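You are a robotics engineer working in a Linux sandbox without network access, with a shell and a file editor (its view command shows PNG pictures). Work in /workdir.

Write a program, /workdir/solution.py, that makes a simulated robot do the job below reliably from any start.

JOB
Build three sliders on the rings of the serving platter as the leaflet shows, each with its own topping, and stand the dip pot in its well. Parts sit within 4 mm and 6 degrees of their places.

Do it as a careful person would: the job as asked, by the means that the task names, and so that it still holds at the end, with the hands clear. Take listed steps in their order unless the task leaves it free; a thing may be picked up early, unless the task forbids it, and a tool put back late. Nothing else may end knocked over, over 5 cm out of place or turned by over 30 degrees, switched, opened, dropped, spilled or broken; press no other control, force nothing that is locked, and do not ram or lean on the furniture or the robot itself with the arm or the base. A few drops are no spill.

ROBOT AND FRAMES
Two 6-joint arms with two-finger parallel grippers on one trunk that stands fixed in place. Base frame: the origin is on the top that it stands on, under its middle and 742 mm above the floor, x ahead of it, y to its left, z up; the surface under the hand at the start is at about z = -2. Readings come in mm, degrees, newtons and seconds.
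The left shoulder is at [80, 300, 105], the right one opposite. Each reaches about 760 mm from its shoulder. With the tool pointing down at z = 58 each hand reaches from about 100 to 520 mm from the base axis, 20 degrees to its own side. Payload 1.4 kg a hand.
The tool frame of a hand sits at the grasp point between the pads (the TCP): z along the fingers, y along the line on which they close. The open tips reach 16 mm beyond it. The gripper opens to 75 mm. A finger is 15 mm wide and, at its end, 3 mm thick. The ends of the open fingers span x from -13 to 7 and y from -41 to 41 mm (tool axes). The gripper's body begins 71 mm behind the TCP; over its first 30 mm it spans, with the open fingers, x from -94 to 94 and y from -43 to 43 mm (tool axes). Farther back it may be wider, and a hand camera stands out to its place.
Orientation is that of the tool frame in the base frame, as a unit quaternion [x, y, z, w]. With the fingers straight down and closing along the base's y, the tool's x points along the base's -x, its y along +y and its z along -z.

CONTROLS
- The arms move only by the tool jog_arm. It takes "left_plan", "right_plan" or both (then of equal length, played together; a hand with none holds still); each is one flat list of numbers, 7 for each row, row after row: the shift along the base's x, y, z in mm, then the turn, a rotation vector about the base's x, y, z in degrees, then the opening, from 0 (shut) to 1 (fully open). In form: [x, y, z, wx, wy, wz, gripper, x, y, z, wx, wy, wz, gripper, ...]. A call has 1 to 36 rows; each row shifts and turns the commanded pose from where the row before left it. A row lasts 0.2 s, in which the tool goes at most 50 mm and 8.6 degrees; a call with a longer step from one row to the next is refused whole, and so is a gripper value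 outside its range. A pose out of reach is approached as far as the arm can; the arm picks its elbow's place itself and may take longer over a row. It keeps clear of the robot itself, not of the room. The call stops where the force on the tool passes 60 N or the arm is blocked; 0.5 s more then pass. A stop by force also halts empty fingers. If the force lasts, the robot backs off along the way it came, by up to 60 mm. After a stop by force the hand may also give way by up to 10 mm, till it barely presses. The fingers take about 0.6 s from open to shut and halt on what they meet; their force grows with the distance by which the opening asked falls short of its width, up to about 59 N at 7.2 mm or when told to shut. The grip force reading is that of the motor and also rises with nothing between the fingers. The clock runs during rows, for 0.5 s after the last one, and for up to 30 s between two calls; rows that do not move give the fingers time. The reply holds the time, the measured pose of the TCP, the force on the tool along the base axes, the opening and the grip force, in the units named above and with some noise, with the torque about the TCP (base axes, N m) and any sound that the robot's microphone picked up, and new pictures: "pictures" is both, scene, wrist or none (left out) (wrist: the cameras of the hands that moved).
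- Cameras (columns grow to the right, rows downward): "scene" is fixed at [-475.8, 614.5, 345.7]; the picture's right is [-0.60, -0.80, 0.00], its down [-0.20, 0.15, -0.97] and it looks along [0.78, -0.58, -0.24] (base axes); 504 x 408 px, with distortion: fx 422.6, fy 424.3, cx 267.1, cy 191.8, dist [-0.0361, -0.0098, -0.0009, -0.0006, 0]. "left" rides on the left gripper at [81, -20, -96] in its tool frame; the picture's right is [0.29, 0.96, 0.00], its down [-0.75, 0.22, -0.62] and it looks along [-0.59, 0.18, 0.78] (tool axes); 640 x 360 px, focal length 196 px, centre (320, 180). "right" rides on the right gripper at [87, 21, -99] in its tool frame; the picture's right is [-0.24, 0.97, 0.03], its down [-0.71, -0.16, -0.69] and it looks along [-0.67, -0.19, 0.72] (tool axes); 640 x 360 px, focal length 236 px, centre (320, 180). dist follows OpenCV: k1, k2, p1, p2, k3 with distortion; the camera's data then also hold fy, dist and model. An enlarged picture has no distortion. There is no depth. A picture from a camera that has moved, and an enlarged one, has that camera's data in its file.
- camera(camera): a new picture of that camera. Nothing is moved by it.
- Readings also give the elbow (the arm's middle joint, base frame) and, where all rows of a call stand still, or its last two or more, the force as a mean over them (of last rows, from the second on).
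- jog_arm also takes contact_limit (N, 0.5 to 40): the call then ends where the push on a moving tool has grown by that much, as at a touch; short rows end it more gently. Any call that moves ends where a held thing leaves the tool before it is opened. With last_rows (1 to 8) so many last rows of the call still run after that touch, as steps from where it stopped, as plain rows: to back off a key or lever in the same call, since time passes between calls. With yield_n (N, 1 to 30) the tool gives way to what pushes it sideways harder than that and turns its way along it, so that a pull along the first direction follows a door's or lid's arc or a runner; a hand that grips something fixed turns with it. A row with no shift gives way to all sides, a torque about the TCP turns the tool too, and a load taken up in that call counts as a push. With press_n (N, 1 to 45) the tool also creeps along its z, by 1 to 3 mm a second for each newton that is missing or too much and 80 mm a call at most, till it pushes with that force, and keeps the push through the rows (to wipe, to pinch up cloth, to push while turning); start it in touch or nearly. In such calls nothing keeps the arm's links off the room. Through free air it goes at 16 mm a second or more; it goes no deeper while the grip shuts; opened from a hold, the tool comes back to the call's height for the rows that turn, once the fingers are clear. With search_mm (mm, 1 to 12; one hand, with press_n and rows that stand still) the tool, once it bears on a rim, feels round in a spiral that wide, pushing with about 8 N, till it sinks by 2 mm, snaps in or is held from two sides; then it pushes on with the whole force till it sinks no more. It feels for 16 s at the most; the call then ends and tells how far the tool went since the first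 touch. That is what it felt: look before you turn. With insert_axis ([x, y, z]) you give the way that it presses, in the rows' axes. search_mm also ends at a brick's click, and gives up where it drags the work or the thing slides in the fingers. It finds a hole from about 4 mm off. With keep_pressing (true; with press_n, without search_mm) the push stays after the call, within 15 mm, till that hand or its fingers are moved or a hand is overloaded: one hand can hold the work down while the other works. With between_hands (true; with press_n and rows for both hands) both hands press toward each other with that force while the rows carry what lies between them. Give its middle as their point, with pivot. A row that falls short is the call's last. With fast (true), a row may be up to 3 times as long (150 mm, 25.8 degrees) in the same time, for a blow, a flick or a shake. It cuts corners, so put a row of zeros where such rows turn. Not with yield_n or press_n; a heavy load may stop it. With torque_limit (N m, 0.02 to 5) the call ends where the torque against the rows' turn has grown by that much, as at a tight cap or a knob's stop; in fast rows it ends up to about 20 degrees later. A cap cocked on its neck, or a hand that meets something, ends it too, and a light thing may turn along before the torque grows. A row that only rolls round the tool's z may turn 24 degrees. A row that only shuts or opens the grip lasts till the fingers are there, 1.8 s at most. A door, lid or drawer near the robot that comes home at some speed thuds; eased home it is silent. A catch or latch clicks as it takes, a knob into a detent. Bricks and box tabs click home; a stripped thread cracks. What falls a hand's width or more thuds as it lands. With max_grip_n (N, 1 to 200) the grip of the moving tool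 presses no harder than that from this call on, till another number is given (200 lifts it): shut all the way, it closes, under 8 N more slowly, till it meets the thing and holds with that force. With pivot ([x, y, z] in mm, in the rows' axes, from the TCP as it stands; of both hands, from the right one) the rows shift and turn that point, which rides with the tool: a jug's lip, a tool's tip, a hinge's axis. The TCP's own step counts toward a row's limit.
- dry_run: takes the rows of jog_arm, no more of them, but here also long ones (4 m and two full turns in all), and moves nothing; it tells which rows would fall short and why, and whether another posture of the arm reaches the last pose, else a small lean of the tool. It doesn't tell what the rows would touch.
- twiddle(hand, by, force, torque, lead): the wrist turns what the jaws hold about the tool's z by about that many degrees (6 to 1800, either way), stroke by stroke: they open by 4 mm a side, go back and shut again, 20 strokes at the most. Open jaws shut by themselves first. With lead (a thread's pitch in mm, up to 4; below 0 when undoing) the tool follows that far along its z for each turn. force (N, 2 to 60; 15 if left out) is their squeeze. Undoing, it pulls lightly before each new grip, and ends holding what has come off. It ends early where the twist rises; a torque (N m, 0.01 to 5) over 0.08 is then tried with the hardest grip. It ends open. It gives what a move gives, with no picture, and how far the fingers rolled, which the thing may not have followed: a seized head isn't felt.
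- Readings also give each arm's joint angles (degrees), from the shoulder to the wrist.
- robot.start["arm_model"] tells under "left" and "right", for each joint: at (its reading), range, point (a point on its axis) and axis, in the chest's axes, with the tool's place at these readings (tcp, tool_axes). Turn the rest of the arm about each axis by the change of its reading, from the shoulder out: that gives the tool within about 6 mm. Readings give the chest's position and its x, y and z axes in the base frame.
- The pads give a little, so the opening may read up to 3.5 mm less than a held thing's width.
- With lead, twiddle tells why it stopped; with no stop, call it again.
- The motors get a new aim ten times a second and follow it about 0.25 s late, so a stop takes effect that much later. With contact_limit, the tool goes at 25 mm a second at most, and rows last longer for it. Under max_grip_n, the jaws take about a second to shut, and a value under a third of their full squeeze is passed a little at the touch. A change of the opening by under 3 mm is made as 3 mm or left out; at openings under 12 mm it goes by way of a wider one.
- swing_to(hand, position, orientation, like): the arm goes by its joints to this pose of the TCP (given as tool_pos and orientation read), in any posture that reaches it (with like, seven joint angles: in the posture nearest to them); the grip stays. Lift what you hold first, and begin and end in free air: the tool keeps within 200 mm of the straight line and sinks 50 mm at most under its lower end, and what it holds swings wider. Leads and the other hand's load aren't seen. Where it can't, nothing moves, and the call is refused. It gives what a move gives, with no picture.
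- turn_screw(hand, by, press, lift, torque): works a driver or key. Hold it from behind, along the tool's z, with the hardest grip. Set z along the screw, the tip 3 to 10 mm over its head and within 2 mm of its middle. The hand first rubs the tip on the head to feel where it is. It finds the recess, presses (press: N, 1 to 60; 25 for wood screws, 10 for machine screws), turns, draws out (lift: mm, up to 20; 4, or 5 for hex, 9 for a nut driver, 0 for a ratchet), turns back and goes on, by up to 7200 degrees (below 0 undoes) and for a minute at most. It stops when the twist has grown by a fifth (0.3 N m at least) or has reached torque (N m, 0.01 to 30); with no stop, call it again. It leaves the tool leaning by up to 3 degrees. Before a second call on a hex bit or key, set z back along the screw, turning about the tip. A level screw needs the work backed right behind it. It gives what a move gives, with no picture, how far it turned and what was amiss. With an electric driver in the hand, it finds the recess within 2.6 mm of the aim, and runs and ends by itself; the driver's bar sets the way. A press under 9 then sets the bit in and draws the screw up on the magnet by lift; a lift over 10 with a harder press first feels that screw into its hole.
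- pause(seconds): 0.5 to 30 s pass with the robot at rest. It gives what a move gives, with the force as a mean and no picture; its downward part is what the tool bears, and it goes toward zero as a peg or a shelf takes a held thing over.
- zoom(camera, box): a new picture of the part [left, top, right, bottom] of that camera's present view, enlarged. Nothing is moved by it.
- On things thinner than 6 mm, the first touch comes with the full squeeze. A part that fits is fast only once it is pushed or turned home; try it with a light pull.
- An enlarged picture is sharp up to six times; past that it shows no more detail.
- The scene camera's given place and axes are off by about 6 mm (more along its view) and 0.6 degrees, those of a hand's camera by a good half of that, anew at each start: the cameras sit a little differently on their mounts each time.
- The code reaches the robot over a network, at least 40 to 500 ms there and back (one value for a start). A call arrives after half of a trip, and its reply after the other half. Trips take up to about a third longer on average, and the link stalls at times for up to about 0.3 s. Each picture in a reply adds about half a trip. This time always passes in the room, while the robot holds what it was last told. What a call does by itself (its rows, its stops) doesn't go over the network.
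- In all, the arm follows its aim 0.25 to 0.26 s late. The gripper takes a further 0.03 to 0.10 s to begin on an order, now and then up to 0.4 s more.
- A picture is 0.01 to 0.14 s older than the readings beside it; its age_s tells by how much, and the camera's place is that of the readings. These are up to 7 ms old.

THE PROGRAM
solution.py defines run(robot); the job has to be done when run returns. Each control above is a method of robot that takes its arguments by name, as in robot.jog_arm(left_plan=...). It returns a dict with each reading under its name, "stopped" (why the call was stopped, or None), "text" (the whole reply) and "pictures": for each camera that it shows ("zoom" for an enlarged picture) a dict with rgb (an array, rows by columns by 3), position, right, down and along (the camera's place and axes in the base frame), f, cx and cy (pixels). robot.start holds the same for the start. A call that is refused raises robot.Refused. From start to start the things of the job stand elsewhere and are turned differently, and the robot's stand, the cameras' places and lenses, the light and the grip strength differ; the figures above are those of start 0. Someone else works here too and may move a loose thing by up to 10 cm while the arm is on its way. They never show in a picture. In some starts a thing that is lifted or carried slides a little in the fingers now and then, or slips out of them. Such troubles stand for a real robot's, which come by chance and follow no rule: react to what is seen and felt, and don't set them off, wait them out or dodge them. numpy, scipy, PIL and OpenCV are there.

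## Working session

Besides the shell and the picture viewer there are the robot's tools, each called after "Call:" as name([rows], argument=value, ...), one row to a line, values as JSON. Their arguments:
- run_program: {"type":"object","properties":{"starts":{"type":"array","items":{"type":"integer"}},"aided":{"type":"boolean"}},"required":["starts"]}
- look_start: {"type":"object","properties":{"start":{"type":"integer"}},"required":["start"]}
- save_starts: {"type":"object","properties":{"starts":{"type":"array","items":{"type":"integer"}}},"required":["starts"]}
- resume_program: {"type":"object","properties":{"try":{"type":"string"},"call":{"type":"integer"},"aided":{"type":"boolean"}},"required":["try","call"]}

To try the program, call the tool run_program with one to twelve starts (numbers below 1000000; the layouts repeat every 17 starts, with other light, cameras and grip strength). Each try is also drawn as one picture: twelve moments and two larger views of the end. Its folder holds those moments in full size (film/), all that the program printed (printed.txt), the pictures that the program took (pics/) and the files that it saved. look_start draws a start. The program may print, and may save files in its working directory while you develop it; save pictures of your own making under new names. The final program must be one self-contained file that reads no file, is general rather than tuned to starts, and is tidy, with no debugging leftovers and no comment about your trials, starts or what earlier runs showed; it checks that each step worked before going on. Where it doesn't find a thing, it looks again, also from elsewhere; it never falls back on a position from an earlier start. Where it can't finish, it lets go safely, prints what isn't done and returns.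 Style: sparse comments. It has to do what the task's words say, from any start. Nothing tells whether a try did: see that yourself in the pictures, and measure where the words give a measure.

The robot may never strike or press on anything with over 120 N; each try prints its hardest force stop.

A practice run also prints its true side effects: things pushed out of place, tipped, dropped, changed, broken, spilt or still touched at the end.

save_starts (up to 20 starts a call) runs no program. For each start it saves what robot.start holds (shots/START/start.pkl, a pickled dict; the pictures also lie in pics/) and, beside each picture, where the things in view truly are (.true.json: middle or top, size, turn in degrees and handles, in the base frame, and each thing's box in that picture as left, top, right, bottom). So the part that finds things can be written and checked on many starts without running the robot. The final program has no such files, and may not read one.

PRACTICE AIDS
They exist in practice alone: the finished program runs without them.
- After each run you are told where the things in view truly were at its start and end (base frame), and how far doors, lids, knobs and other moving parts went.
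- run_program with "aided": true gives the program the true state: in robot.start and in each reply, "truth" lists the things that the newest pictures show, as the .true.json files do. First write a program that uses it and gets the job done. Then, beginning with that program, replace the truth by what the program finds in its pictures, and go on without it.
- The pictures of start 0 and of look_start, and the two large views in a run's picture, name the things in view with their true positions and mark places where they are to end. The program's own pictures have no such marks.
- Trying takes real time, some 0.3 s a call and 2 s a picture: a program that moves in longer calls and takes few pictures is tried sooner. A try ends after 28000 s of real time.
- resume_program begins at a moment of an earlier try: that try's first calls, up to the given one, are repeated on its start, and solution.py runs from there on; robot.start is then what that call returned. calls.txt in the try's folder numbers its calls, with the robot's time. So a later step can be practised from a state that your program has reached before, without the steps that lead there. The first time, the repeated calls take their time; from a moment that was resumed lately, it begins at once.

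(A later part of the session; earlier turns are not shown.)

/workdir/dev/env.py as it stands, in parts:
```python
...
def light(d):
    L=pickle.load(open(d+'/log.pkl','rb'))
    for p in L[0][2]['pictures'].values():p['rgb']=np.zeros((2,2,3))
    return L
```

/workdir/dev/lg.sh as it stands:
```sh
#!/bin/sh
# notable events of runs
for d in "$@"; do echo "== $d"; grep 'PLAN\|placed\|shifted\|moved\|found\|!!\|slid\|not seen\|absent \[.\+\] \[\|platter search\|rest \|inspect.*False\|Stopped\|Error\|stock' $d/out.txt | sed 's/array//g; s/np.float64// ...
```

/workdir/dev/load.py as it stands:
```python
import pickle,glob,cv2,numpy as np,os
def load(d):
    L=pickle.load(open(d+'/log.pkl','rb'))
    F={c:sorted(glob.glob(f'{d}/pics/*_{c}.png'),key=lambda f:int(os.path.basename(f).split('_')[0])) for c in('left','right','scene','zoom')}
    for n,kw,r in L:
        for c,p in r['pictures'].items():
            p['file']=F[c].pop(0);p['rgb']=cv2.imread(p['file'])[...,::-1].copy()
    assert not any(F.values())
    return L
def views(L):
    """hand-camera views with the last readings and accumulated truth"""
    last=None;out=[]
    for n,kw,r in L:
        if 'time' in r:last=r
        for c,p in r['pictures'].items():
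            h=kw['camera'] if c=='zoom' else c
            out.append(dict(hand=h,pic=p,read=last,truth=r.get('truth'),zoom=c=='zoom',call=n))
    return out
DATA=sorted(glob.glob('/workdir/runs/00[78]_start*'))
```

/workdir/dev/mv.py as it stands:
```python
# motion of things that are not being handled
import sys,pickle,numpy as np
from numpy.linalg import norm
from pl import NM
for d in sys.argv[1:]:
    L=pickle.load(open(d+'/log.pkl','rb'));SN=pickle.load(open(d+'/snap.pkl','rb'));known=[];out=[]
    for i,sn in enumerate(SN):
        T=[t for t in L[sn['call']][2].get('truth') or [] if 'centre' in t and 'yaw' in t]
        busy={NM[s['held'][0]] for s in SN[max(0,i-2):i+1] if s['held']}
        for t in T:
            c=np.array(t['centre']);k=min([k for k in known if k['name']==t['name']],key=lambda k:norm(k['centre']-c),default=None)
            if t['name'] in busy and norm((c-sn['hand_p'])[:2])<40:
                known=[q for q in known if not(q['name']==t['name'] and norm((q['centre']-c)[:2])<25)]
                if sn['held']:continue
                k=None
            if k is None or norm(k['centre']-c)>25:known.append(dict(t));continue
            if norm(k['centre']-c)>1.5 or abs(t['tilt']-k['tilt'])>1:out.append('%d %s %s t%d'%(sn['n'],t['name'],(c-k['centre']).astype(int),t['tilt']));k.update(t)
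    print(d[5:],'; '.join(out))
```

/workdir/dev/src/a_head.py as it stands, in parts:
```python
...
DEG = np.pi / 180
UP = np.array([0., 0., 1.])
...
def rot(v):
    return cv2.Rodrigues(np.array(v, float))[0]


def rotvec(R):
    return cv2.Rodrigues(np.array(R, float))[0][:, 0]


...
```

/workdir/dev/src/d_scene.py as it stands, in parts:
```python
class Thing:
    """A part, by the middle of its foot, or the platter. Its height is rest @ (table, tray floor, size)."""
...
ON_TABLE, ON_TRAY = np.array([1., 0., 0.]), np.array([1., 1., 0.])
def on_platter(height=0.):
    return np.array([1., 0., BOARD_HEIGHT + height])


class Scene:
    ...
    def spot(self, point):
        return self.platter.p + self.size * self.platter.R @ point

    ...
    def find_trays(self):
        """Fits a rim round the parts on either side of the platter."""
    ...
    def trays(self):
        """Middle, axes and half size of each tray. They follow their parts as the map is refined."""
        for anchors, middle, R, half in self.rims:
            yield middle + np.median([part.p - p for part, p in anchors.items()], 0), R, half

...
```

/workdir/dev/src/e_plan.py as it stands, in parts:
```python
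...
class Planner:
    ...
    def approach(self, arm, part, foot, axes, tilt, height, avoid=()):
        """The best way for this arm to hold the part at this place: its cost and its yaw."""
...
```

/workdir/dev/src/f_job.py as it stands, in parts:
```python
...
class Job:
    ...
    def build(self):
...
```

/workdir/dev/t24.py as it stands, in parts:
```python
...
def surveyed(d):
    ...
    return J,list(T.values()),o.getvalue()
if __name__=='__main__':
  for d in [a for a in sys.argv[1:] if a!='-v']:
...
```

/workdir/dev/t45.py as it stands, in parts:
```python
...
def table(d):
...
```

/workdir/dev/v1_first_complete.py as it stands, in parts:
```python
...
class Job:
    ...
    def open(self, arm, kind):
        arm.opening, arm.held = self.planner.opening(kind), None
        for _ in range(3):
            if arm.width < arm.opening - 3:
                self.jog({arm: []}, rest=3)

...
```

Call:
run_program(starts=[221,222,223,224,225,226,247], aided=true)

```text
start 221: the program ran to its end; ended at 641 s after 390 calls; force stops 0; side effects: none; picture: runs/031_start221/film.png
truly, at the start (base frame, mm): serving platter middle [270.0, 80.0, 6.0], turned -17.0 degrees; bottom bun middle [213.0, 454.0, 9.0], turned -145.0 degrees; fried patty middle [320.0, 460.0, 8.0], turned -84.0 degrees; tomato slice middle [270.0, -280.0, 6.0], turned 22.0 degrees; sesame top bun middle [423.0, 320.0, 14.0], turned 149.0 degrees; bottom bun middle [204.0, 366.0, 9.0], turned 16.0 degrees; fried patty middle [328.0, 382.0, 8.0], turned -34.0 degrees; onion slice middle [308.0, -369.0, 6.0], turned -29.0 degrees; sesame top bun middle [375.0, -274.0, 14.0], turned -150.0 degrees; bottom bun middle [253.0, 291.0, 9.0], turned 72.0 degrees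; fried patty middle [336.0, 304.0, 8.0], turned 16.0 degrees; pineapple slice middle [278.0, -215.0, 6.0], turned 21.0 degrees; sesame top bun middle [390.0, -349.0, 14.0], turned -59.0 degrees; dip pot middle [386.0, -179.0, 18.0], turned -52.0 degrees; cream tray middle [376.0, -276.0, 3.0], turned -79.0 degrees; white tray middle [314.0, 381.0, 3.0], turned -84.0 degrees
truly, at the end (base frame, mm): serving platter middle [270.0, 80.0, 6.0], turned -17.0 degrees; bottom bun middle [351.0, 25.0, 22.0], turned 106.0 degrees; fried patty middle [262.0, 51.0, 36.0], turned 162.0 degrees; tomato slice middle [174.0, 78.0, 47.0], turned 50.0 degrees; sesame top bun middle [174.0, 78.0, 64.0], turned 83.0 degrees; bottom bun middle [261.0, 52.0, 22.0], turned -80.0 degrees; fried patty middle [351.0, 26.0, 36.0], turned -95.0 degrees; onion slice middle [260.0, 51.0, 47.0], turned 67.0 degrees; sesame top bun middle [261.0, 52.0, 64.0], turned -94.0 degrees; bottom bun middle [175.0, 77.0, 22.0], turned 52.0 degrees; fried patty middle [175.0, 78.0, 36.0], turned -59.0 degrees; pineapple slice middle [349.0, 26.0, 47.0], turned 58.0 degrees; sesame top bun middle [349.0, 26.0, 65.0], turned -12.0 degrees; dip pot middle [324.0, 106.0, 26.0], turned -16.0 degrees; white tray middle [314.0, 381.0, 3.0], turned -84.0 degrees; cream tray middle [376.0, -276.0, 3.0], turned -79.0 degrees
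The platter is complete.

start 222: the program ran to its end; ended at 426 s after 391 calls; force stops 0; side effects: none; picture: runs/031_start222/film.png
truly, at the start (base frame, mm): serving platter middle [251.0, 17.0, 2.0], turned -44.0 degrees; bottom bun middle [255.0, 424.0, 5.0], turned 77.0 degrees; fried patty middle [345.0, 416.0, 4.0], turned -91.0 degrees; tomato slice middle [233.0, 242.0, 2.0], turned -155.0 degrees; sesame top bun middle [419.0, 279.0, 11.0], turned 18.0 degrees; bottom bun middle [253.0, 317.0, 5.0], turned 155.0 degrees; fried patty middle [344.0, 337.0, 4.0], turned -41.0 degrees; onion slice middle [254.0, -417.0, 2.0], turned -42.0 degrees; sesame top bun middle [337.0, -340.0, 11.0], turned 169.0 degrees; bottom bun middle [237.0, -343.0, 5.0], turned -175.0 degrees; fried patty middle [342.0, 259.0, 4.0], turned 9.0 degrees; pineapple slice middle [260.0, -259.0, 2.0], turned 8.0 degrees; sesame top bun middle [338.0, -428.0, 11.0], turned -91.0 degrees; dip pot middle [372.0, -265.0, 15.0], turned 100.0 degrees; cream tray middle [341.0, -341.0, -2.0], turned -92.0 degrees; white tray middle [330.0, 338.0, -2.0], turned -91.0 degrees
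truly, at the end (base frame, mm): serving platter middle [251.0, 17.0, 2.0], turned -44.0 degrees; bottom bun middle [156.0, 63.0, 19.0], turned -53.0 degrees; fried patty middle [156.0, 63.0, 34.0], turned 148.0 degrees; tomato slice middle [157.0, 64.0, 46.0], turned -144.0 degrees; sesame top bun middle [229.0, -7.0, 66.0], turned -40.0 degrees; bottom bun middle [227.0, -6.0, 19.0], turned 90.0 degrees; fried patty middle [228.0, -6.0, 34.0], turned -110.0 degrees; onion slice middle [228.0, -7.0, 47.0], turned 51.0 degrees; sesame top bun middle [157.0, 65.0, 66.0], turned -109.0 degrees; bottom bun middle [298.0, -77.0, 19.0], turned -90.0 degrees; fried patty middle [299.0, -78.0, 34.0], turned -41.0 degrees; pineapple slice middle [299.0, -76.0, 47.0], turned -10.0 degrees; sesame top bun middle [300.0, -76.0, 67.0], turned 29.0 degrees; dip pot middle [319.0, 14.0, 23.0], turned 146.0 degrees; white tray middle [330.0, 337.0, -2.0], turned -91.0 degrees; cream tray middle [341.0, -341.0, -2.0], turned -92.0 degrees
The platter is complete.

start 223: the program ran to its end; ended at 483 s after 416 calls; force stops 0; side effects: none; picture: runs/031_start223/film.png
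truly, at the start (base frame, mm): serving platter middle [297.0, -193.0, 3.0], turned -155.0 degrees; bottom bun middle [278.0, 200.0, 6.0], turned 159.0 degrees; fried patty middle [358.0, 218.0, 5.0], turned -88.0 degrees; tomato slice middle [272.0, 129.0, 3.0], turned 36.0 degrees; sesame top bun middle [357.0, -422.0, 11.0], turned 26.0 degrees; bottom bun middle [249.0, -494.0, 6.0], turned 180.0 degrees; fried patty middle [361.0, 134.0, 5.0], turned -38.0 degrees; onion slice middle [278.0, -582.0, 3.0], turned -38.0 degrees; sesame top bun middle [372.0, -520.0, 11.0], turned 52.0 degrees; bottom bun middle [245.0, 46.0, 6.0], turned -113.0 degrees; fried patty middle [363.0, 51.0, 5.0], turned 12.0 degrees; pineapple slice middle [273.0, -415.0, 3.0], turned 12.0 degrees; sesame top bun middle [450.0, 56.0, 11.0], turned 112.0 degrees; dip pot middle [357.0, -586.0, 15.0], turned 94.0 degrees; napkin middle [335.0, 400.0, 19.0], its own corners [[370.0, 447.0, -6.0], [211.0, 411.0, 2.0], [369.0, 332.0, 30.0], [459.0, 361.0, -4.0]], 21% lying open; cream tray middle [365.0, -496.0, 0.0], turned -88.0 degrees
truly, at the end (base frame, mm): serving platter middle [297.0, -193.0, 3.0], turned -155.0 degrees; bottom bun middle [285.0, -166.0, 19.0], turned 118.0 degrees; fried patty middle [369.0, -125.0, 33.0], turned -131.0 degrees; tomato slice middle [370.0, -126.0, 45.0], turned 4.0 degrees; sesame top bun middle [196.0, -207.0, 65.0], turned 40.0 degrees; bottom bun middle [369.0, -125.0, 19.0], turned -126.0 degrees; fried patty middle [283.0, -166.0, 34.0], turned -74.0 degrees; onion slice middle [283.0, -167.0, 45.0], turned 44.0 degrees; sesame top bun middle [283.0, -167.0, 64.0], turned 128.0 degrees; bottom bun middle [198.0, -206.0, 19.0], turned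 -167.0 degrees; fried patty middle [198.0, -206.0, 34.0], turned -34.0 degrees; pineapple slice middle [198.0, -207.0, 46.0], turned 42.0 degrees; sesame top bun middle [369.0, -125.0, 63.0], turned 90.0 degrees; dip pot middle [273.0, -253.0, 23.0], turned 158.0 degrees; napkin middle [335.0, 400.0, 19.0], its own corners [[370.0, 447.0, -6.0], [211.0, 411.0, 2.0], [369.0, 332.0, 30.0], [459.0, 361.0, -4.0]], 21% lying open; cream tray middle [365.0, -496.0, 0.0], turned -88.0 degrees
The platter is complete.

start 224: the program ran to its end; ended at 510 s after 450 calls; force stops 0; side effects: none; picture: runs/031_start224/film.png
truly, at the start (base frame, mm): serving platter middle [344.0, -207.0, 9.0], turned 95.0 degrees; bottom bun middle [262.0, -552.0, 12.0], turned 62.0 degrees; fried patty middle [375.0, 190.0, 11.0], turned -90.0 degrees; tomato slice middle [279.0, 175.0, 8.0], turned -55.0 degrees; sesame top bun middle [349.0, -613.0, 18.0], turned -92.0 degrees; bottom bun middle [265.0, 96.0, 12.0], turned 63.0 degrees; fried patty middle [376.0, 108.0, 11.0], turned -40.0 degrees; onion slice middle [263.0, -622.0, 8.0], turned -38.0 degrees; sesame top bun middle [371.0, -542.0, 18.0], turned 102.0 degrees; bottom bun middle [300.0, 19.0, 12.0], turned -160.0 degrees; fried patty middle [376.0, 26.0, 11.0], turned 10.0 degrees; pineapple slice middle [258.0, -459.0, 9.0], turned 12.0 degrees; sesame top bun middle [463.0, 64.0, 18.0], turned 68.0 degrees; dip pot middle [373.0, -454.0, 22.0], turned 25.0 degrees; napkin middle [351.0, 369.0, 25.0], its own corners [[388.0, 415.0, 0.0], [227.0, 385.0, 8.0], [383.0, 299.0, 35.0], [473.0, 325.0, 2.0]], 21% lying open; cream tray middle [348.0, -538.0, 5.0], turned -88.0 degrees
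truly, at the end (base frame, mm): serving platter middle [344.0, -207.0, 9.0], turned 95.0 degrees; bottom bun middle [384.0, -305.0, 26.0], turned 107.0 degrees; fried patty middle [369.0, -107.0, 41.0], turned -103.0 degrees; tomato slice middle [384.0, -305.0, 54.0], turned -120.0 degrees; sesame top bun middle [368.0, -105.0, 74.0], turned -4.0 degrees; bottom bun middle [367.0, -107.0, 26.0], turned 33.0 degrees; fried patty middle [376.0, -205.0, 41.0], turned -75.0 degrees; onion slice middle [376.0, -205.0, 54.0], turned 42.0 degrees; sesame top bun middle [377.0, -205.0, 73.0], turned 176.0 degrees; bottom bun middle [377.0, -205.0, 26.0], turned 163.0 degrees; fried patty middle [385.0, -306.0, 41.0], turned -46.0 degrees; pineapple slice middle [368.0, -105.0, 54.0], turned 83.0 degrees; sesame top bun middle [386.0, -304.0, 73.0], turned -67.0 degrees; dip pot middle [294.0, -160.0, 30.0], turned 80.0 degrees; napkin middle [351.0, 369.0, 25.0], its own corners [[388.0, 415.0, 0.0], [227.0, 385.0, 8.0], [383.0, 299.0, 35.0], [473.0, 325.0, 2.0]], 21% lying open; cream tray middle [348.0, -538.0, 5.0], turned -88.0 degrees
The platter is complete.

start 225: the program ran to its end; ended at 456 s after 407 calls; force stops 0; side effects: none; picture: runs/031_start225/film.png
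truly, at the start (base frame, mm): serving platter middle [303.0, 52.0, 8.0], turned 85.0 degrees; bottom bun middle [316.0, 468.0, 11.0], turned -94.0 degrees; fried patty middle [398.0, 478.0, 10.0], turned -90.0 degrees; tomato slice middle [283.0, 313.0, 8.0], turned -115.0 degrees; sesame top bun middle [386.0, -179.0, 17.0], turned -92.0 degrees; bottom bun middle [295.0, 385.0, 11.0], turned -111.0 degrees; fried patty middle [398.0, 398.0, 10.0], turned -40.0 degrees; onion slice middle [290.0, -327.0, 8.0], turned -42.0 degrees; sesame top bun middle [377.0, -252.0, 17.0], turned -86.0 degrees; bottom bun middle [285.0, -253.0, 11.0], turned 175.0 degrees; fried patty middle [398.0, 318.0, 10.0], turned 10.0 degrees; pineapple slice middle [295.0, -167.0, 8.0], turned 8.0 degrees; sesame top bun middle [364.0, -332.0, 17.0], turned 117.0 degrees; dip pot middle [480.0, 321.0, 21.0], turned 145.0 degrees; cream tray middle [378.0, -250.0, 5.0], turned -92.0 degrees; white tray middle [383.0, 398.0, 5.0], turned -90.0 degrees
truly, at the end (base frame, mm): serving platter middle [303.0, 52.0, 8.0], turned 85.0 degrees; bottom bun middle [341.0, 145.0, 25.0], turned -155.0 degrees; fried patty middle [341.0, 145.0, 40.0], turned 164.0 degrees; tomato slice middle [326.0, -47.0, 51.0], turned 150.0 degrees; sesame top bun middle [341.0, 145.0, 71.0], turned -84.0 degrees; bottom bun middle [332.0, 49.0, 25.0], turned -173.0 degrees; fried patty middle [327.0, -46.0, 40.0], turned -98.0 degrees; onion slice middle [333.0, 50.0, 51.0], turned 16.0 degrees; sesame top bun middle [326.0, -46.0, 70.0], turned -52.0 degrees; bottom bun middle [326.0, -44.0, 25.0], turned -154.0 degrees; fried patty middle [332.0, 49.0, 40.0], turned -35.0 degrees; pineapple slice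 middle [340.0, 146.0, 52.0], turned 43.0 degrees; sesame top bun middle [334.0, 50.0, 70.0], turned 163.0 degrees; dip pot middle [262.0, 103.0, 29.0], turned 101.0 degrees; white tray middle [383.0, 398.0, 5.0], turned -90.0 degrees; cream tray middle [378.0, -250.0, 5.0], turned -92.0 degrees
The platter is complete.

start 226: the program ran to its end; ended at 602 s after 403 calls; force stops 0; side effects: none; picture: runs/031_start226/film.png
truly, at the start (base frame, mm): serving platter middle [248.0, 113.0, 8.0], turned -25.0 degrees; bottom bun middle [187.0, 523.0, 11.0], turned -151.0 degrees; fried patty middle [280.0, 526.0, 10.0], turned -83.0 degrees; tomato slice middle [246.0, -246.0, 8.0], turned -152.0 degrees; sesame top bun middle [409.0, 385.0, 17.0], turned -170.0 degrees; bottom bun middle [173.0, 448.0, 11.0], turned 99.0 degrees; fried patty middle [290.0, 442.0, 10.0], turned -33.0 degrees; onion slice middle [271.0, -330.0, 8.0], turned -34.0 degrees; sesame top bun middle [356.0, -166.0, 17.0], turned -49.0 degrees; bottom bun middle [190.0, 341.0, 11.0], turned -130.0 degrees; fried patty middle [300.0, 359.0, 10.0], turned 17.0 degrees; pineapple slice middle [254.0, -163.0, 9.0], turned 16.0 degrees; sesame top bun middle [396.0, -298.0, 17.0], turned -108.0 degrees; dip pot middle [384.0, -224.0, 20.0], turned -136.0 degrees; cream tray middle [352.0, -237.0, 5.0], turned -84.0 degrees; slider platter leaflet middle [572.0, 159.0, 132.0], turned -83.0 degrees
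truly, at the end (base frame, mm): serving platter middle [248.0, 113.0, 8.0], turned -25.0 degrees; bottom bun middle [321.0, 48.0, 24.0], turned 90.0 degrees; fried patty middle [151.0, 124.0, 38.0], turned 163.0 degrees; tomato slice middle [151.0, 126.0, 50.0], turned -75.0 degrees; sesame top bun middle [152.0, 124.0, 68.0], turned 141.0 degrees; bottom bun middle [235.0, 84.0, 24.0], turned -37.0 degrees; fried patty middle [235.0, 84.0, 38.0], turned -120.0 degrees; onion slice middle [234.0, 85.0, 50.0], turned 51.0 degrees; sesame top bun middle [234.0, 86.0, 68.0], turned -9.0 degrees; bottom bun middle [151.0, 123.0, 24.0], turned 107.0 degrees; fried patty middle [321.0, 47.0, 38.0], turned -44.0 degrees; pineapple slice middle [320.0, 48.0, 50.0], turned 33.0 degrees; sesame top bun middle [321.0, 48.0, 69.0], turned -55.0 degrees; dip pot middle [307.0, 133.0, 28.0], turned -58.0 degrees; white tray middle [275.0, 441.0, 5.0], turned -83.0 degrees; cream tray middle [352.0, -237.0, 5.0], turned -84.0 degrees
The platter is complete.

start 247: the program ran to its end; ended at 473 s after 385 calls; force stops 0; side effects: none; picture: runs/031_start247/film.png
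truly, at the start (base frame, mm): serving platter middle [312.0, -80.0, 1.0], turned -157.0 degrees; bottom bun middle [297.0, -393.0, 4.0], turned 36.0 degrees; fried patty middle [358.0, 329.0, 3.0], turned -87.0 degrees; tomato slice middle [241.0, 327.0, 1.0], turned 137.0 degrees; sesame top bun middle [384.0, -320.0, 10.0], turned -126.0 degrees; bottom bun middle [252.0, 244.0, 4.0], turned -12.0 degrees; fried patty middle [363.0, 247.0, 3.0], turned -37.0 degrees; onion slice middle [295.0, -475.0, 1.0], turned -41.0 degrees; sesame top bun middle [458.0, 211.0, 10.0], turned 150.0 degrees; bottom bun middle [271.0, 170.0, 4.0], turned -32.0 degrees; fried patty middle [368.0, 165.0, 3.0], turned 13.0 degrees; pineapple slice middle [298.0, -311.0, 1.0], turned 9.0 degrees; sesame top bun middle [399.0, -462.0, 10.0], turned 16.0 degrees; dip pot middle [410.0, -392.0, 14.0], turned 3.0 degrees; white tray middle [348.0, 246.0, -2.0], turned -87.0 degrees; cream tray middle [385.0, -395.0, -2.0], turned -91.0 degrees
truly, at the end (base frame, mm): serving platter middle [312.0, -80.0, 1.0], turned -157.0 degrees; bottom bun middle [389.0, -13.0, 18.0], turned 90.0 degrees; fried patty middle [389.0, -13.0, 33.0], turned -106.0 degrees; tomato slice middle [389.0, -13.0, 45.0], turned 136.0 degrees; sesame top bun middle [209.0, -88.0, 65.0], turned -66.0 degrees; bottom bun middle [300.0, -52.0, 18.0], turned -52.0 degrees; fried patty middle [209.0, -89.0, 33.0], turned -96.0 degrees; onion slice middle [298.0, -50.0, 45.0], turned 43.0 degrees; sesame top bun middle [299.0, -52.0, 64.0], turned 96.0 degrees; bottom bun middle [210.0, -90.0, 18.0], turned -69.0 degrees; fried patty middle [299.0, -52.0, 33.0], turned 11.0 degrees; pineapple slice middle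 [209.0, -88.0, 45.0], turned 98.0 degrees; sesame top bun middle [390.0, -12.0, 64.0], turned 63.0 degrees; dip pot middle [285.0, -139.0, 22.0], turned 94.0 degrees; napkin middle [331.0, 508.0, 17.0], its own corners [[365.0, 556.0, -7.0], [207.0, 517.0, 0.0], [367.0, 440.0, 28.0], [455.0, 471.0, -6.0]], 21% lying open; cream tray middle [385.0, -395.0, -2.0], turned -91.0 degrees
The platter is complete.
```

```bash
cd /workdir && export OMP_NUM_THREADS=1; python3 dev/ev.py runs/031_*; python3 dev/t45.py runs/031_* | grep -E "None|^1000000000.0 1"; python3 dev/mv.py runs/031_* | awk 'NF>1'; sh dev/lg.sh runs/031_* | grep -v "^stock \[\]" | cut -c1-120; rm -rf dev/src_bak6; cp -r dev/src dev/src_bak6
```

```text
031_start221 | The platter is complete. | plans 13 stock 1 moved 0 found 0 shift 0 !! 0 notseen 0 t 640.8
      bot 1.5 fri 0.9 tom 0.2 ses 0.2 | bot 0.5 fri 0.9 oni 1.4 ses 0.5 | bot 2.5 fri 2.8 pin 1.2 ses 1.2 | dip 1.9
031_start222 | The platter is complete. | plans 13 stock 1 moved 1 found 0 shift 0 !! 0 notseen 0 t 425.9
      bot 0.8 fri 0.8 tom 1.2 ses 2.2 | bot 1.5 fri 0.6 oni 0.7 ses 0.8 | bot 2.5 fri 2.6 pin 1.1 ses 0.4 | dip 1.4
031_start223 | The platter is complete. | plans 14 stock 1 moved 0 found 0 shift 0 !! 0 notseen 0 t 482.9
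      bot 1.1 fri 1.1 tom 1.3 ses 1.1 | bot 1.6 fri 1.4 oni 2.3 ses 2.3 | bot 1.0 fri 1.0 pin 2.0 ses 2.6 | dip 0.7
031_start224 | The platter is complete. | plans 15 stock 1 moved 0 found 0 shift 0 !! 0 notseen 0 t 509.7
      bot 1.6 fri 1.7 tom 1.6 ses 0.6 | bot 0.9 fri 1.1 oni 1.1 ses 0.9 | bot 3.2 fri 3.3 pin 1.1 ses 1.1 | dip 1.0
031_start225 | The platter is complete. | plans 14 stock 1 moved 1 found 0 shift 0 !! 0 notseen 0 t 455.6
      bot 2.7 fri 1.3 tom 0.3 ses 0.7 | bot 2.4 fri 2.4 oni 1.5 ses 0.8 | bot 1.8 fri 1.8 pin 2.8 ses 1.8 | dip 1.4
031_start226 | The platter is complete. | plans 14 stock 1 moved 1 found 0 shift 0 !! 0 notseen 0 t 602.2
      bot 1.9 fri 1.0 tom 1.3 ses 1.8 | bot 1.4 fri 1.4 oni 1.2 ses 1.3 | bot 2.5 fri 1.7 pin 2.1 ses 2.5 | dip 1.7
031_start247 | The platter is complete. | plans 13 stock 1 moved 0 found 0 shift 0 !! 0 notseen 0 t 473.4
      bot 0.7 fri 0.7 tom 0.7 ses 0.7 | bot 1.4 fri 1.5 oni 1.7 ses 1.5 | bot 1.3 fri 0.7 pin 1.0 ses 1.0 | dip 1.4
left None 40 meas [ 0.12 -0.18] [1.   0.78] minus last [ 0.25 -0.23] [0.85 0.82] true [-0.1 -0.2]
right None 46 meas [0.26 0.04] [0.83 0.86] minus last [0.32 0.08] [0.75 0.94] true [ 0.08 -0.21]
1000000000.0 1 [0.94 0.83 1.13 1.  ] 0.035
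== runs/031_start221
== runs/031_start222
PLAN dip pot [49. 45. -6.] right [ 368.5 -269.4 -0.3] tilt 0 turn 0 cost 0.0 None
 look 11 ['dip', 'top', 'pla'] absent ['top bun'] [-0.1 -0.6 -0.2] 1.0188
 moved top bun [ 333.4 -343.5 -1.1] [ 418.6 -391.2 -5.2]
 placed dip pot (([1.2, 0.2, 0. ]), ([-0.1, -0.1]))
PLAN top bun [-98.9 -31.6 40. ] right [ 418.6 -391.2 -5.2] tilt 10 turn 10 cost 0.6 None
 rest [1. 1. 0.] ((0.96), ([-2.2, 4.5, -1.1])) ((1.0), ([-1.5, 4.6, -1.7]), ([-5.2, -1.1]))
 placed top bun (([-0.1, 0.7, 0.2]), ([ 0. , -0.1]))
== runs/031_start223
 placed bottom bun (([ 2.9, -2.7, 0.1]), ([ 0.1, -0.2]))
PLAN bottom bun [ 0. -32. 0.] right [ 284.8 -163.7 12.1] tilt 0 turn 0 cost 0.0 None
 placed bottom bun (([-1. , 1.9, 0.1]), ([0.1, 0. ]))
== runs/031_start224
 placed bottom bun (([-2.1, -1.9, -0.1]), ([0.1, 0.1]))
PLAN bottom bun [-98. -32. 0.] right [ 397. -306. 17.] tilt 10 turn 0 cost 0.5 None
 placed bottom bun (([-0.1, 0.1, -0.1]), ([ 0.1, -0. ]))
PLAN pineapple [ 97.3 -32.4 30. ] right [ 268.9 -457. 2.7] tilt 0 turn 0 cost 0.0 None
 slid
 placed pineapple (([-0.7, 0.6, -0. ]), ([0., 0.]))
PLAN top bun [-98. -31. 40.] left [471.5 66. 3.6] tilt 28 turn 0 cost 13.4 [116. 45. 0.]
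 placed top bun (([219.1, 79.7, -41.1]), ([ 0. , -0.1]))
 placed top bun (([219.1, 79.7, -41.1]), ([ 0. , -0.1]))
PLAN top bun [-98. -31. 40.] right [297.4 -92.5 18.3] tilt 0 turn 80 cost 3.2 None
 placed top bun (([ 1. , -0. , -0.1]), ([-0., 0.]))
== runs/031_start225
PLAN top bun [ -0.1 -31.4 40. ] right [ 373.6 -331.4 4.5] tilt 10 turn -40 cost 1.5 None
 look 143 ['top'] absent ['top bun'] [ 0.1 -0.3 -0.2] 0.986
 moved top bun [ 373.8 -331.3 4.5] [ 321.7 -315.3 4.2]
 placed top bun (([-0.8, 2.2, 0. ]), ([-0.1, -0. ]))
PLAN top bun [ -0.1 -31.4 40. ] right [ 321.7 -315.3 4.2] tilt 10 turn 0 cost 0.5 None
 rest [1. 1. 0.] ((0.85), ([1.1, 0.2, 0. ])) ((0.99), ([ 1.6, 0.4, -0.6]), ([-5. , -2.3]))
 rest [1. 1. 0.] ((0.97), ([-1.1, -0.4, 0.1])) ((0.97), ([-0. , -0.4, -0.8]), ([-5. , -1.6]))
 placed top bun (([-0.4, 1. , -0. ]), ([-0.1, -0.1]))
== runs/031_start226
PLAN bottom bun [ 98. -32. 0.] left [172.2 527.2 5.1] tilt 0 turn 10 cost 0.0 None
 slid
 placed bottom bun (([-0.8, 1.4, 0.1]), ([ 0., -0.]))
PLAN bottom bun [ 0. -32. 0.] left [160.6 453.3 4.3] tilt 0 turn 20 cost 0.2 None
 slid
 placed bottom bun (([-0.4, -1.2, 0. ]), ([0.1, 0. ]))
PLAN bottom bun [-98. -32. 0.] left [177.6 346.5 4.4] tilt 0 turn 40 cost 1.9 None
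 look 47 ['top', 'pat', 'pat'] absent ['bottom bun'] [ 0.2 0.2 -0.1] 0.9569
 moved bottom bun [177.6 346.5 4.5] [176.2 428.5 6.4]
 placed bottom bun (([-0.4, -1.2, 0. ]), ([0.1, 0. ]))
PLAN bottom bun [-98. -32. 0.] left [176.2 428.5 6.4] tilt 0 turn 20 cost 0.3 None
 rest [1. 1. 0.] ((0.98), ([ 1.1, 2.3, -1.2])) ((0.98), ([ 1.1, 2. , -0.9]), ([0.3, 0.6]))
 placed bottom bun (([ 0.9, -0.5, 0.1]), ([ 0. , -0.1]))
== runs/031_start247
PLAN top bun [ 0.5 -32.2 40. ] left [455.9 209.5 -0. ] tilt 10 turn 10 cost 0.6 None
 slid
 placed top bun (([1.4, 0.9, 0.1]), ([-0. , 0.1]))
```

```bash
cd /workdir && export OMP_NUM_THREADS=1; python3 dev/pl3.py runs/031_* | grep -v "centre z"; python3 - <<'E'
import sys; sys.path.insert(0,'/workdir/dev')
from t45 import *
import glob
R=[r for d in sorted(glob.glob('runs/031_*')) for r in table(d)]
for r in sorted(R,key=lambda r:-norm(r['e']))[:12]:print(r['d'][-3:],r['n'],r['arm'][0],r['kind'],r['ring'],'m',r['m'].round(1),'e',r['e'].round(1),'last',r['last'].round(1),r['gap'],'tilt %.0f'%r['tilt'],r['w'],'raw',r['raws'][0,3:6])
E
```

```text
031_start221 size 1.004 [-0.17 -0.06 -0.5   0.1 ] mean [ 0.09 -0.03] sd [0.45 0.26] max [0.81 0.66]
031_start222 size 1.003 [ 0.02  0.28  0.21 -0.05] mean [ 0.37 -0.02] sd [0.76 0.42] max [1.54 0.7 ]
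031_start223 size 1.000 [ 0.5   0.14 -0.31 -0.5 ] mean [-0.15  0.08] sd [0.81 0.36] max [2.07 0.63]
031_start224 size 1.001 [-0.03  0.3   0.31  0.2 ] mean [ 0.   -0.03] sd [0.71 0.3 ] max [1.08 0.77]
031_start225 size 1.003 [ 0.13 -0.07 -0.42 -0.42] mean [0.15 0.22] sd [0.74 0.44] max [1.66 1.12]
031_start226 size 1.001 [-0.5  -0.1  -0.5  -0.14] mean [0.66 0.1 ] sd [0.55 0.37] max [1.55 1.04]
031_start247 size 1.000 [ 0.08 -0.34  0.29 -0.17] mean [0.21 0.07] sd [0.51 0.34] max [1.12 0.53]
dip pot    diff/true mean [-0.26 -0.36  0.05  0.24] sd [0.37 0.36 1.   0.87] mad sd [0.4  0.47 1.12 0.79]
bottom bun diff/true mean [-0.23  0.01  0.03 -0.45] sd [0.53 0.37 1.23 1.03] mad sd [0.63 0.42 1.39 0.92]
patty      diff/true mean [ 0.09  0.21 -0.21 -0.45] sd [0.61 0.27 0.84 0.89] mad sd [0.49 0.28 0.92 1.  ]
tomato     diff/true mean [ 1.    0.05 -0.1  -0.24] sd [0.6  0.43 0.93 0.75] mad sd [0.22 0.23 0.91 0.72]
onion      diff/true mean [0.04 0.03 0.89 0.53] sd [0.26 0.33 0.3  1.06] mad sd [0.39 0.41 0.36 0.51]
pineapple  diff/true mean [0.17 0.17 0.25 0.07] sd [0.48 0.25 0.85 0.86] mad sd [0.58 0.27 0.72 0.76]
top bun    diff/true mean [ 0.66  0.07 -0.16  0.14] sd [0.75 0.36 0.84 0.83] mad sd [0.41 0.31 0.76 0.7 ]
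223 58 l bottom bun 1 m [ 2.7 -2.9] e [ 2.5 -3.1] last [ 0.3 -0.4] 2.6 tilt 20 -4.7 raw [-2.4 -0.1  1.5]
223 154 r top bun 2 m [-0.3 -1.3] e [ 2.4 -1.5] last [-0.1  0.5] 2.7 tilt 4 -4.8 raw [ 0.6  0.1 -0. ]
225 34 r bottom bun 0 m [-1.9  1.8] e [-1.9  2. ] last [-0.7  0. ] 1.7 tilt 2 -3.6 raw [-0.3  0.3  0.1]
221 34 l bottom bun 2 m [-1.7  0.9] e [-1.7  1.9] last [-0.4  0.1] 0.9 tilt 2 -4.2 raw [-0.5 -0.1  1.1]
226 167 r top bun 2 m [-0.5  0. ] e [-2.4 -0.7] last [ 0.1 -0.2] 1.1 tilt 9 -3.9 raw [ 0.8  0.8 -0.8]
225 106 l pineapple 2 m [1.  0.3] e [2.5 0. ] last [ 0.3 -0.3] 1.1 tilt 27 0.1 raw [ 0.5 -0.2 -1.6]
222 34 r bottom bun 2 m [1.7 0. ] e [2.5 0.4] last [-0.1  0.2] 2.5 tilt 3 -9.7 raw [2.5 0.3 0.2]
226 34 l bottom bun 2 m [1.2 1.1] e [0.6 2.4] last [0.4 0.8] 2.8 tilt 1 -7.5 raw [ 0.2 -0.   0.3]
225 46 l bottom bun 1 m [ 0.4 -1.6] e [ 1.6 -1.8] last [-0.2 -0.2] 2.3 tilt 2 -3.3 raw [-0.3 -0.1  0.3]
224 106 l patty 2 m [-0.8  0.3] e [-2.2  0.7] last [-0.3  0.3] 1.5 tilt 21 -0.6 raw [0.4 0.1 0.5]
247 118 r onion 1 m [0.1 1.5] e [-0.1  2.2] last [-0.6 -0.2] 1.7 tilt 2 -0.5 raw [-0.8  0.3 -0.1]
224 70 r bottom bun 2 m [ 0.4 -1.6] e [ 1.1 -1.8] last [-0.  -0.7] -0.0 tilt 9 -4.8 raw [-1.2  0.   0.7]
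```

```bash
cd /workdir && export OMP_NUM_THREADS=1; python3 - <<'E'
import sys; sys.path.insert(0,'/workdir/dev')
from t45 import *
import glob
R=[r for d in sorted(glob.glob('runs/02[678]_*')+glob.glob('runs/03[01]_*')) for r in table(d)]
for r in R:
    r['side']=1 if r['arm']=='left' else -1
    r['y']=r['m'][1]+(0 if '031' in r['d'] else .45*r['side'])
for soft in(1,0):
  for a,b in((-9,0),(0,1),(1,2),(2,3)):
    Q=[r for r in R if a<=r['gap']<b and (r['w']<-2)==soft];print('soft',soft,a,b,len(Q),'y rms %.2f'%np.sqrt(np.mean([r['y']**2 for r in Q])),'x rms %.2f'%np.sqrt(np.mean([r['m'][0]**2 for r in Q])))
for d in sorted({r['d'] for r in R}):
    print(d[-3:],*[f"{arm[0]} {np.mean(v):5.2f} {np.std(v):.2f} raw {np.mean([r['raws'][0,4] for r in R if r['d']==d and r['arm']==arm]):5.2f} |" for arm in('left','right') if (v:=[r['y'] for r in R if r['d']==d and r['arm']==arm])])
E
```

```text
soft 1 -9 0 8 y rms 0.62 x rms 0.95
soft 1 0 1 35 y rms 0.85 x rms 1.25
soft 1 1 2 72 y rms 0.73 x rms 1.25
soft 1 2 3 101 y rms 0.77 x rms 1.34
soft 0 -9 0 9 y rms 0.47 x rms 1.76
soft 0 0 1 12 y rms 0.56 x rms 0.84
soft 0 1 2 52 y rms 0.68 x rms 1.05
soft 0 2 3 82 y rms 0.67 x rms 0.86
rt3 l -0.29 0.00 raw -0.20 | r  0.10 0.51 raw  0.16 |
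204 l  0.03 0.52 raw -0.14 | r  0.24 0.36 raw  0.28 |
205 l -0.09 0.58 raw -0.17 | r  0.00 0.79 raw -0.05 |
206 l -0.28 0.66 raw -0.23 | r -0.09 0.47 raw -0.01 |
208 l -0.75 0.43 raw -0.16 | r  0.54 0.56 raw  0.30 |
209 l  0.22 0.44 raw -0.03 | r  0.64 0.35 raw  0.22 |
210 l -0.15 0.83 raw -0.19 | r  0.49 0.36 raw  0.38 |
211 l -0.68 0.54 raw -0.36 | r  0.14 0.40 raw  0.22 |
212 l  0.52 1.07 raw  0.02 | r  0.82 0.77 raw  0.23 |
213 l -0.24 0.56 raw -0.29 | r -0.12 0.30 raw  0.42 |
214 l  0.08 1.41 raw -0.38 | r -0.09 0.25 raw  0.33 |
215 l -0.08 0.59 raw -0.17 | r -0.10 0.00 raw  0.05 |
229 l  0.31 0.52 raw -0.23 | r  0.53 0.20 raw  0.00 |
207 l  0.55 0.00 raw  0.00 | r -0.25 0.71 raw  0.19 |
216 l  0.18 0.69 raw -0.24 | r -0.01 0.41 raw  0.14 |
217 l  0.34 0.54 raw -0.35 | r  0.42 0.31 raw  0.60 |
218 l -0.29 0.48 raw -0.38 | r  0.35 0.68 raw  0.22 |
219 l -0.04 0.69 raw -0.00 | r  0.22 0.53 raw  0.36 |
220 l -0.36 0.48 raw -0.31 | r -0.32 0.18 raw  0.12 |
230 l -0.38 0.54 raw -0.32 | r -0.08 0.53 raw  0.17 |
231 l -0.67 0.62 raw -0.48 | r -0.04 0.29 raw  0.26 |
221 l  0.36 0.49 raw -0.14 | r  0.59 0.48 raw  0.08 |
222 l -0.01 0.43 raw -0.09 | r -0.18 0.52 raw  0.24 |
223 l -1.02 1.16 raw -0.35 | r -0.76 0.62 raw  0.02 |
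224 l  0.27 0.00 raw  0.10 | r -0.26 0.83 raw  0.05 |
225 l -0.61 0.63 raw -0.01 | r  0.66 0.64 raw  0.38 |
226 l  0.08 0.73 raw  0.03 | r  0.80 0.53 raw  0.44 |
247 l -0.32 0.54 raw -0.29 | r  0.52 0.56 raw  0.26 |
```

```bash
cd /workdir && export OMP_NUM_THREADS=1 OPENBLAS_NUM_THREADS=1; cat > dev/t48.py <<'E'
# cache surveyed scenes for the planner's offline test
from t24 import *
for d in sys.argv[1:]:
    J,T,o=surveyed(d);S=J.scene
    if S.lack:print(d,S.lack);continue
    with contextlib.redirect_stdout(io.StringIO()):S.find_trays()
    k=int(d.split('start')[1])%17
    pickle.dump(dict(d=d,common=S.common,parts=[(p.kind,p.p) for p in S.parts],platter=(S.platter.p,S.platter.R),trays=list(S.trays()),errors=[a.errors for a in J.arms]),open(f'/workdir/dev/lay{k}.pkl','wb'))
E
(python3 dev/t48.py runs/030_* runs/027_start210 runs/025_start13 > /tmp/a.txt 2>&1 &); python3 dev/t48.py runs/031_start22[1-6] runs/027_start211 runs/028_start2{29,15}; sleep 25; cat /tmp/a.txt; ls dev/lay*.pkl | wc -l
cat > dev/t49.py <<'E'
# planner on varied layouts: t49.py seed n
from env import *
import io,contextlib
LAY=[pickle.load(open(f,'rb')) for f in sorted(glob.glob('/workdir/dev/lay*.pkl'))];start=light(LAY[0]['d'])[0][2]
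def make(seed):
    g=np.random.default_rng(seed);A,B=LAY[seed%len(LAY)],LAY[g.integers(len(LAY))]
    J=Job(SimpleNamespace(start=start));S=J.scene;S.common=A['common'].copy()
    for a,e in zip(J.arms,B['errors']):a.errors=e.copy()
    sh=np.array([g.uniform(-12,12),g.uniform(-50,50),0]);p,R=A['platter'];yaw=rotvec(R)[2]*g.choice([1,-1])+np.pi*g.integers(2)
    S.platter=Thing('platter',p+sh,rot(yaw*UP),on_platter());kinds=[k for k,_ in A['parts']]
    if g.random()<.5:g.shuffle(kinds)
    S.parts=[Thing(k,p+sh,np.eye(3),ON_TRAY) for k,(_,p) in zip(kinds,A['parts'])]
    for m,R,h in A['trays']:S.rims.append(({t:t.p for t in S.parts if (t.p[1]>S.platter.p[1])==(m[1]>p[1])},m+sh,R,h))
    return J,A
def sim(J):
    S=J.scene;J.survey=lambda:0;costs=[]
    J.hover=lambda plan:True
    def pick(plan):S.parts.remove(plan.part);costs.append(plan.cost);return True
    def put(plan,pt):
        assert J.planner.approach(plan.arm,plan.part,S.spot(pt),np.eye(3),plan.tilt,S.spot(pt)[2]+14)[1] is not None
        t=Thing(plan.part.kind,S.spot(pt),np.eye(3),on_platter(pt[2]));S.parts.append(t);return t
    J.pick,J.put=pick,put
    with contextlib.redirect_stdout(io.StringIO()):
        try:J.build();return None,costs
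        except Unfinished as e:return str(e),costs
if __name__=='__main__':
  for seed in range(int(sys.argv[1]),int(sys.argv[2])):
    J,A=make(seed);e,c=sim(J);S=J.scene
    if e or max(c)>25:print(seed,A['d'][-3:],S.platter.p[:2].round(),round(rotvec(S.platter.R)[2]/DEG),e,len(c),np.round(sorted(c)[-2:]),flush=True)
E
(timeout 300 python3 dev/t49.py 0 51 > /tmp/a.txt 2>&1 &); time timeout 300 python3 dev/t49.py 51 102; sleep 5; cat /tmp/a.txt
```

```text
runs/030_start217 ['patty']
runs/025_start13 ['patty']
16
Traceback (most recent call last):
  File "/workdir/dev/t49.py", line 28, in <module>
    J,A=make(seed);e,c=sim(J);S=J.scene
                       ~~~^^^
  File "/workdir/dev/t49.py", line 24, in sim
    try:J.build();return None,costs
        ~~~~~~~^^
  File "/workdir/dev/src/f_job.py", line 436, in build
    self.serve(min(self.undone(), key=urgency))
    ~~~~~~~~~~^^^^^^^^^^^^^^^^^^^^^^^^^^^^^^^^^
  File "/workdir/dev/src/f_job.py", line 411, in serve
    print('   placed', kind, part and ((part.p - scene.spot(STEPS[step][1])) @ scene.platter.R, scene.sighted(scene.views[-1], scene.views[-1].seen[part])[1][:2, 2] / DEG))  #D
                                                                                                              ~~~~~~~~~~~^^^^
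IndexError: list index out of rangeTraceback (most recent call last):
  File "/workdir/dev/t49.py", line 28, in <module>
    J,A=make(seed);e,c=sim(J);S=J.scene
                       ~~~^^^
  File "/workdir/dev/t49.py", line 24, in sim
    try:J.build();return None,costs
        ~~~~~~~^^
  File "/workdir/dev/src/f_job.py", line 436, in build
    self.serve(min(self.undone(), key=urgency))
    ~~~~~~~~~~^^^^^^^^^^^^^^^^^^^^^^^^^^^^^^^^^
  File "/workdir/dev/src/f_job.py", line 411, in serve
    print('   placed', kind, part and ((part.p - scene.spot(STEPS[step][1])) @ scene.platter.R, scene.sighted(scene.views[-1], scene.views[-1].seen[part])[1][:2, 2] / DEG))  #D
                                                                                                              ~~~~~~~~~~~^^^^
IndexError: list index out of range

real	0m0.848s
user	0m0.712s
sys	0m0.084s
```

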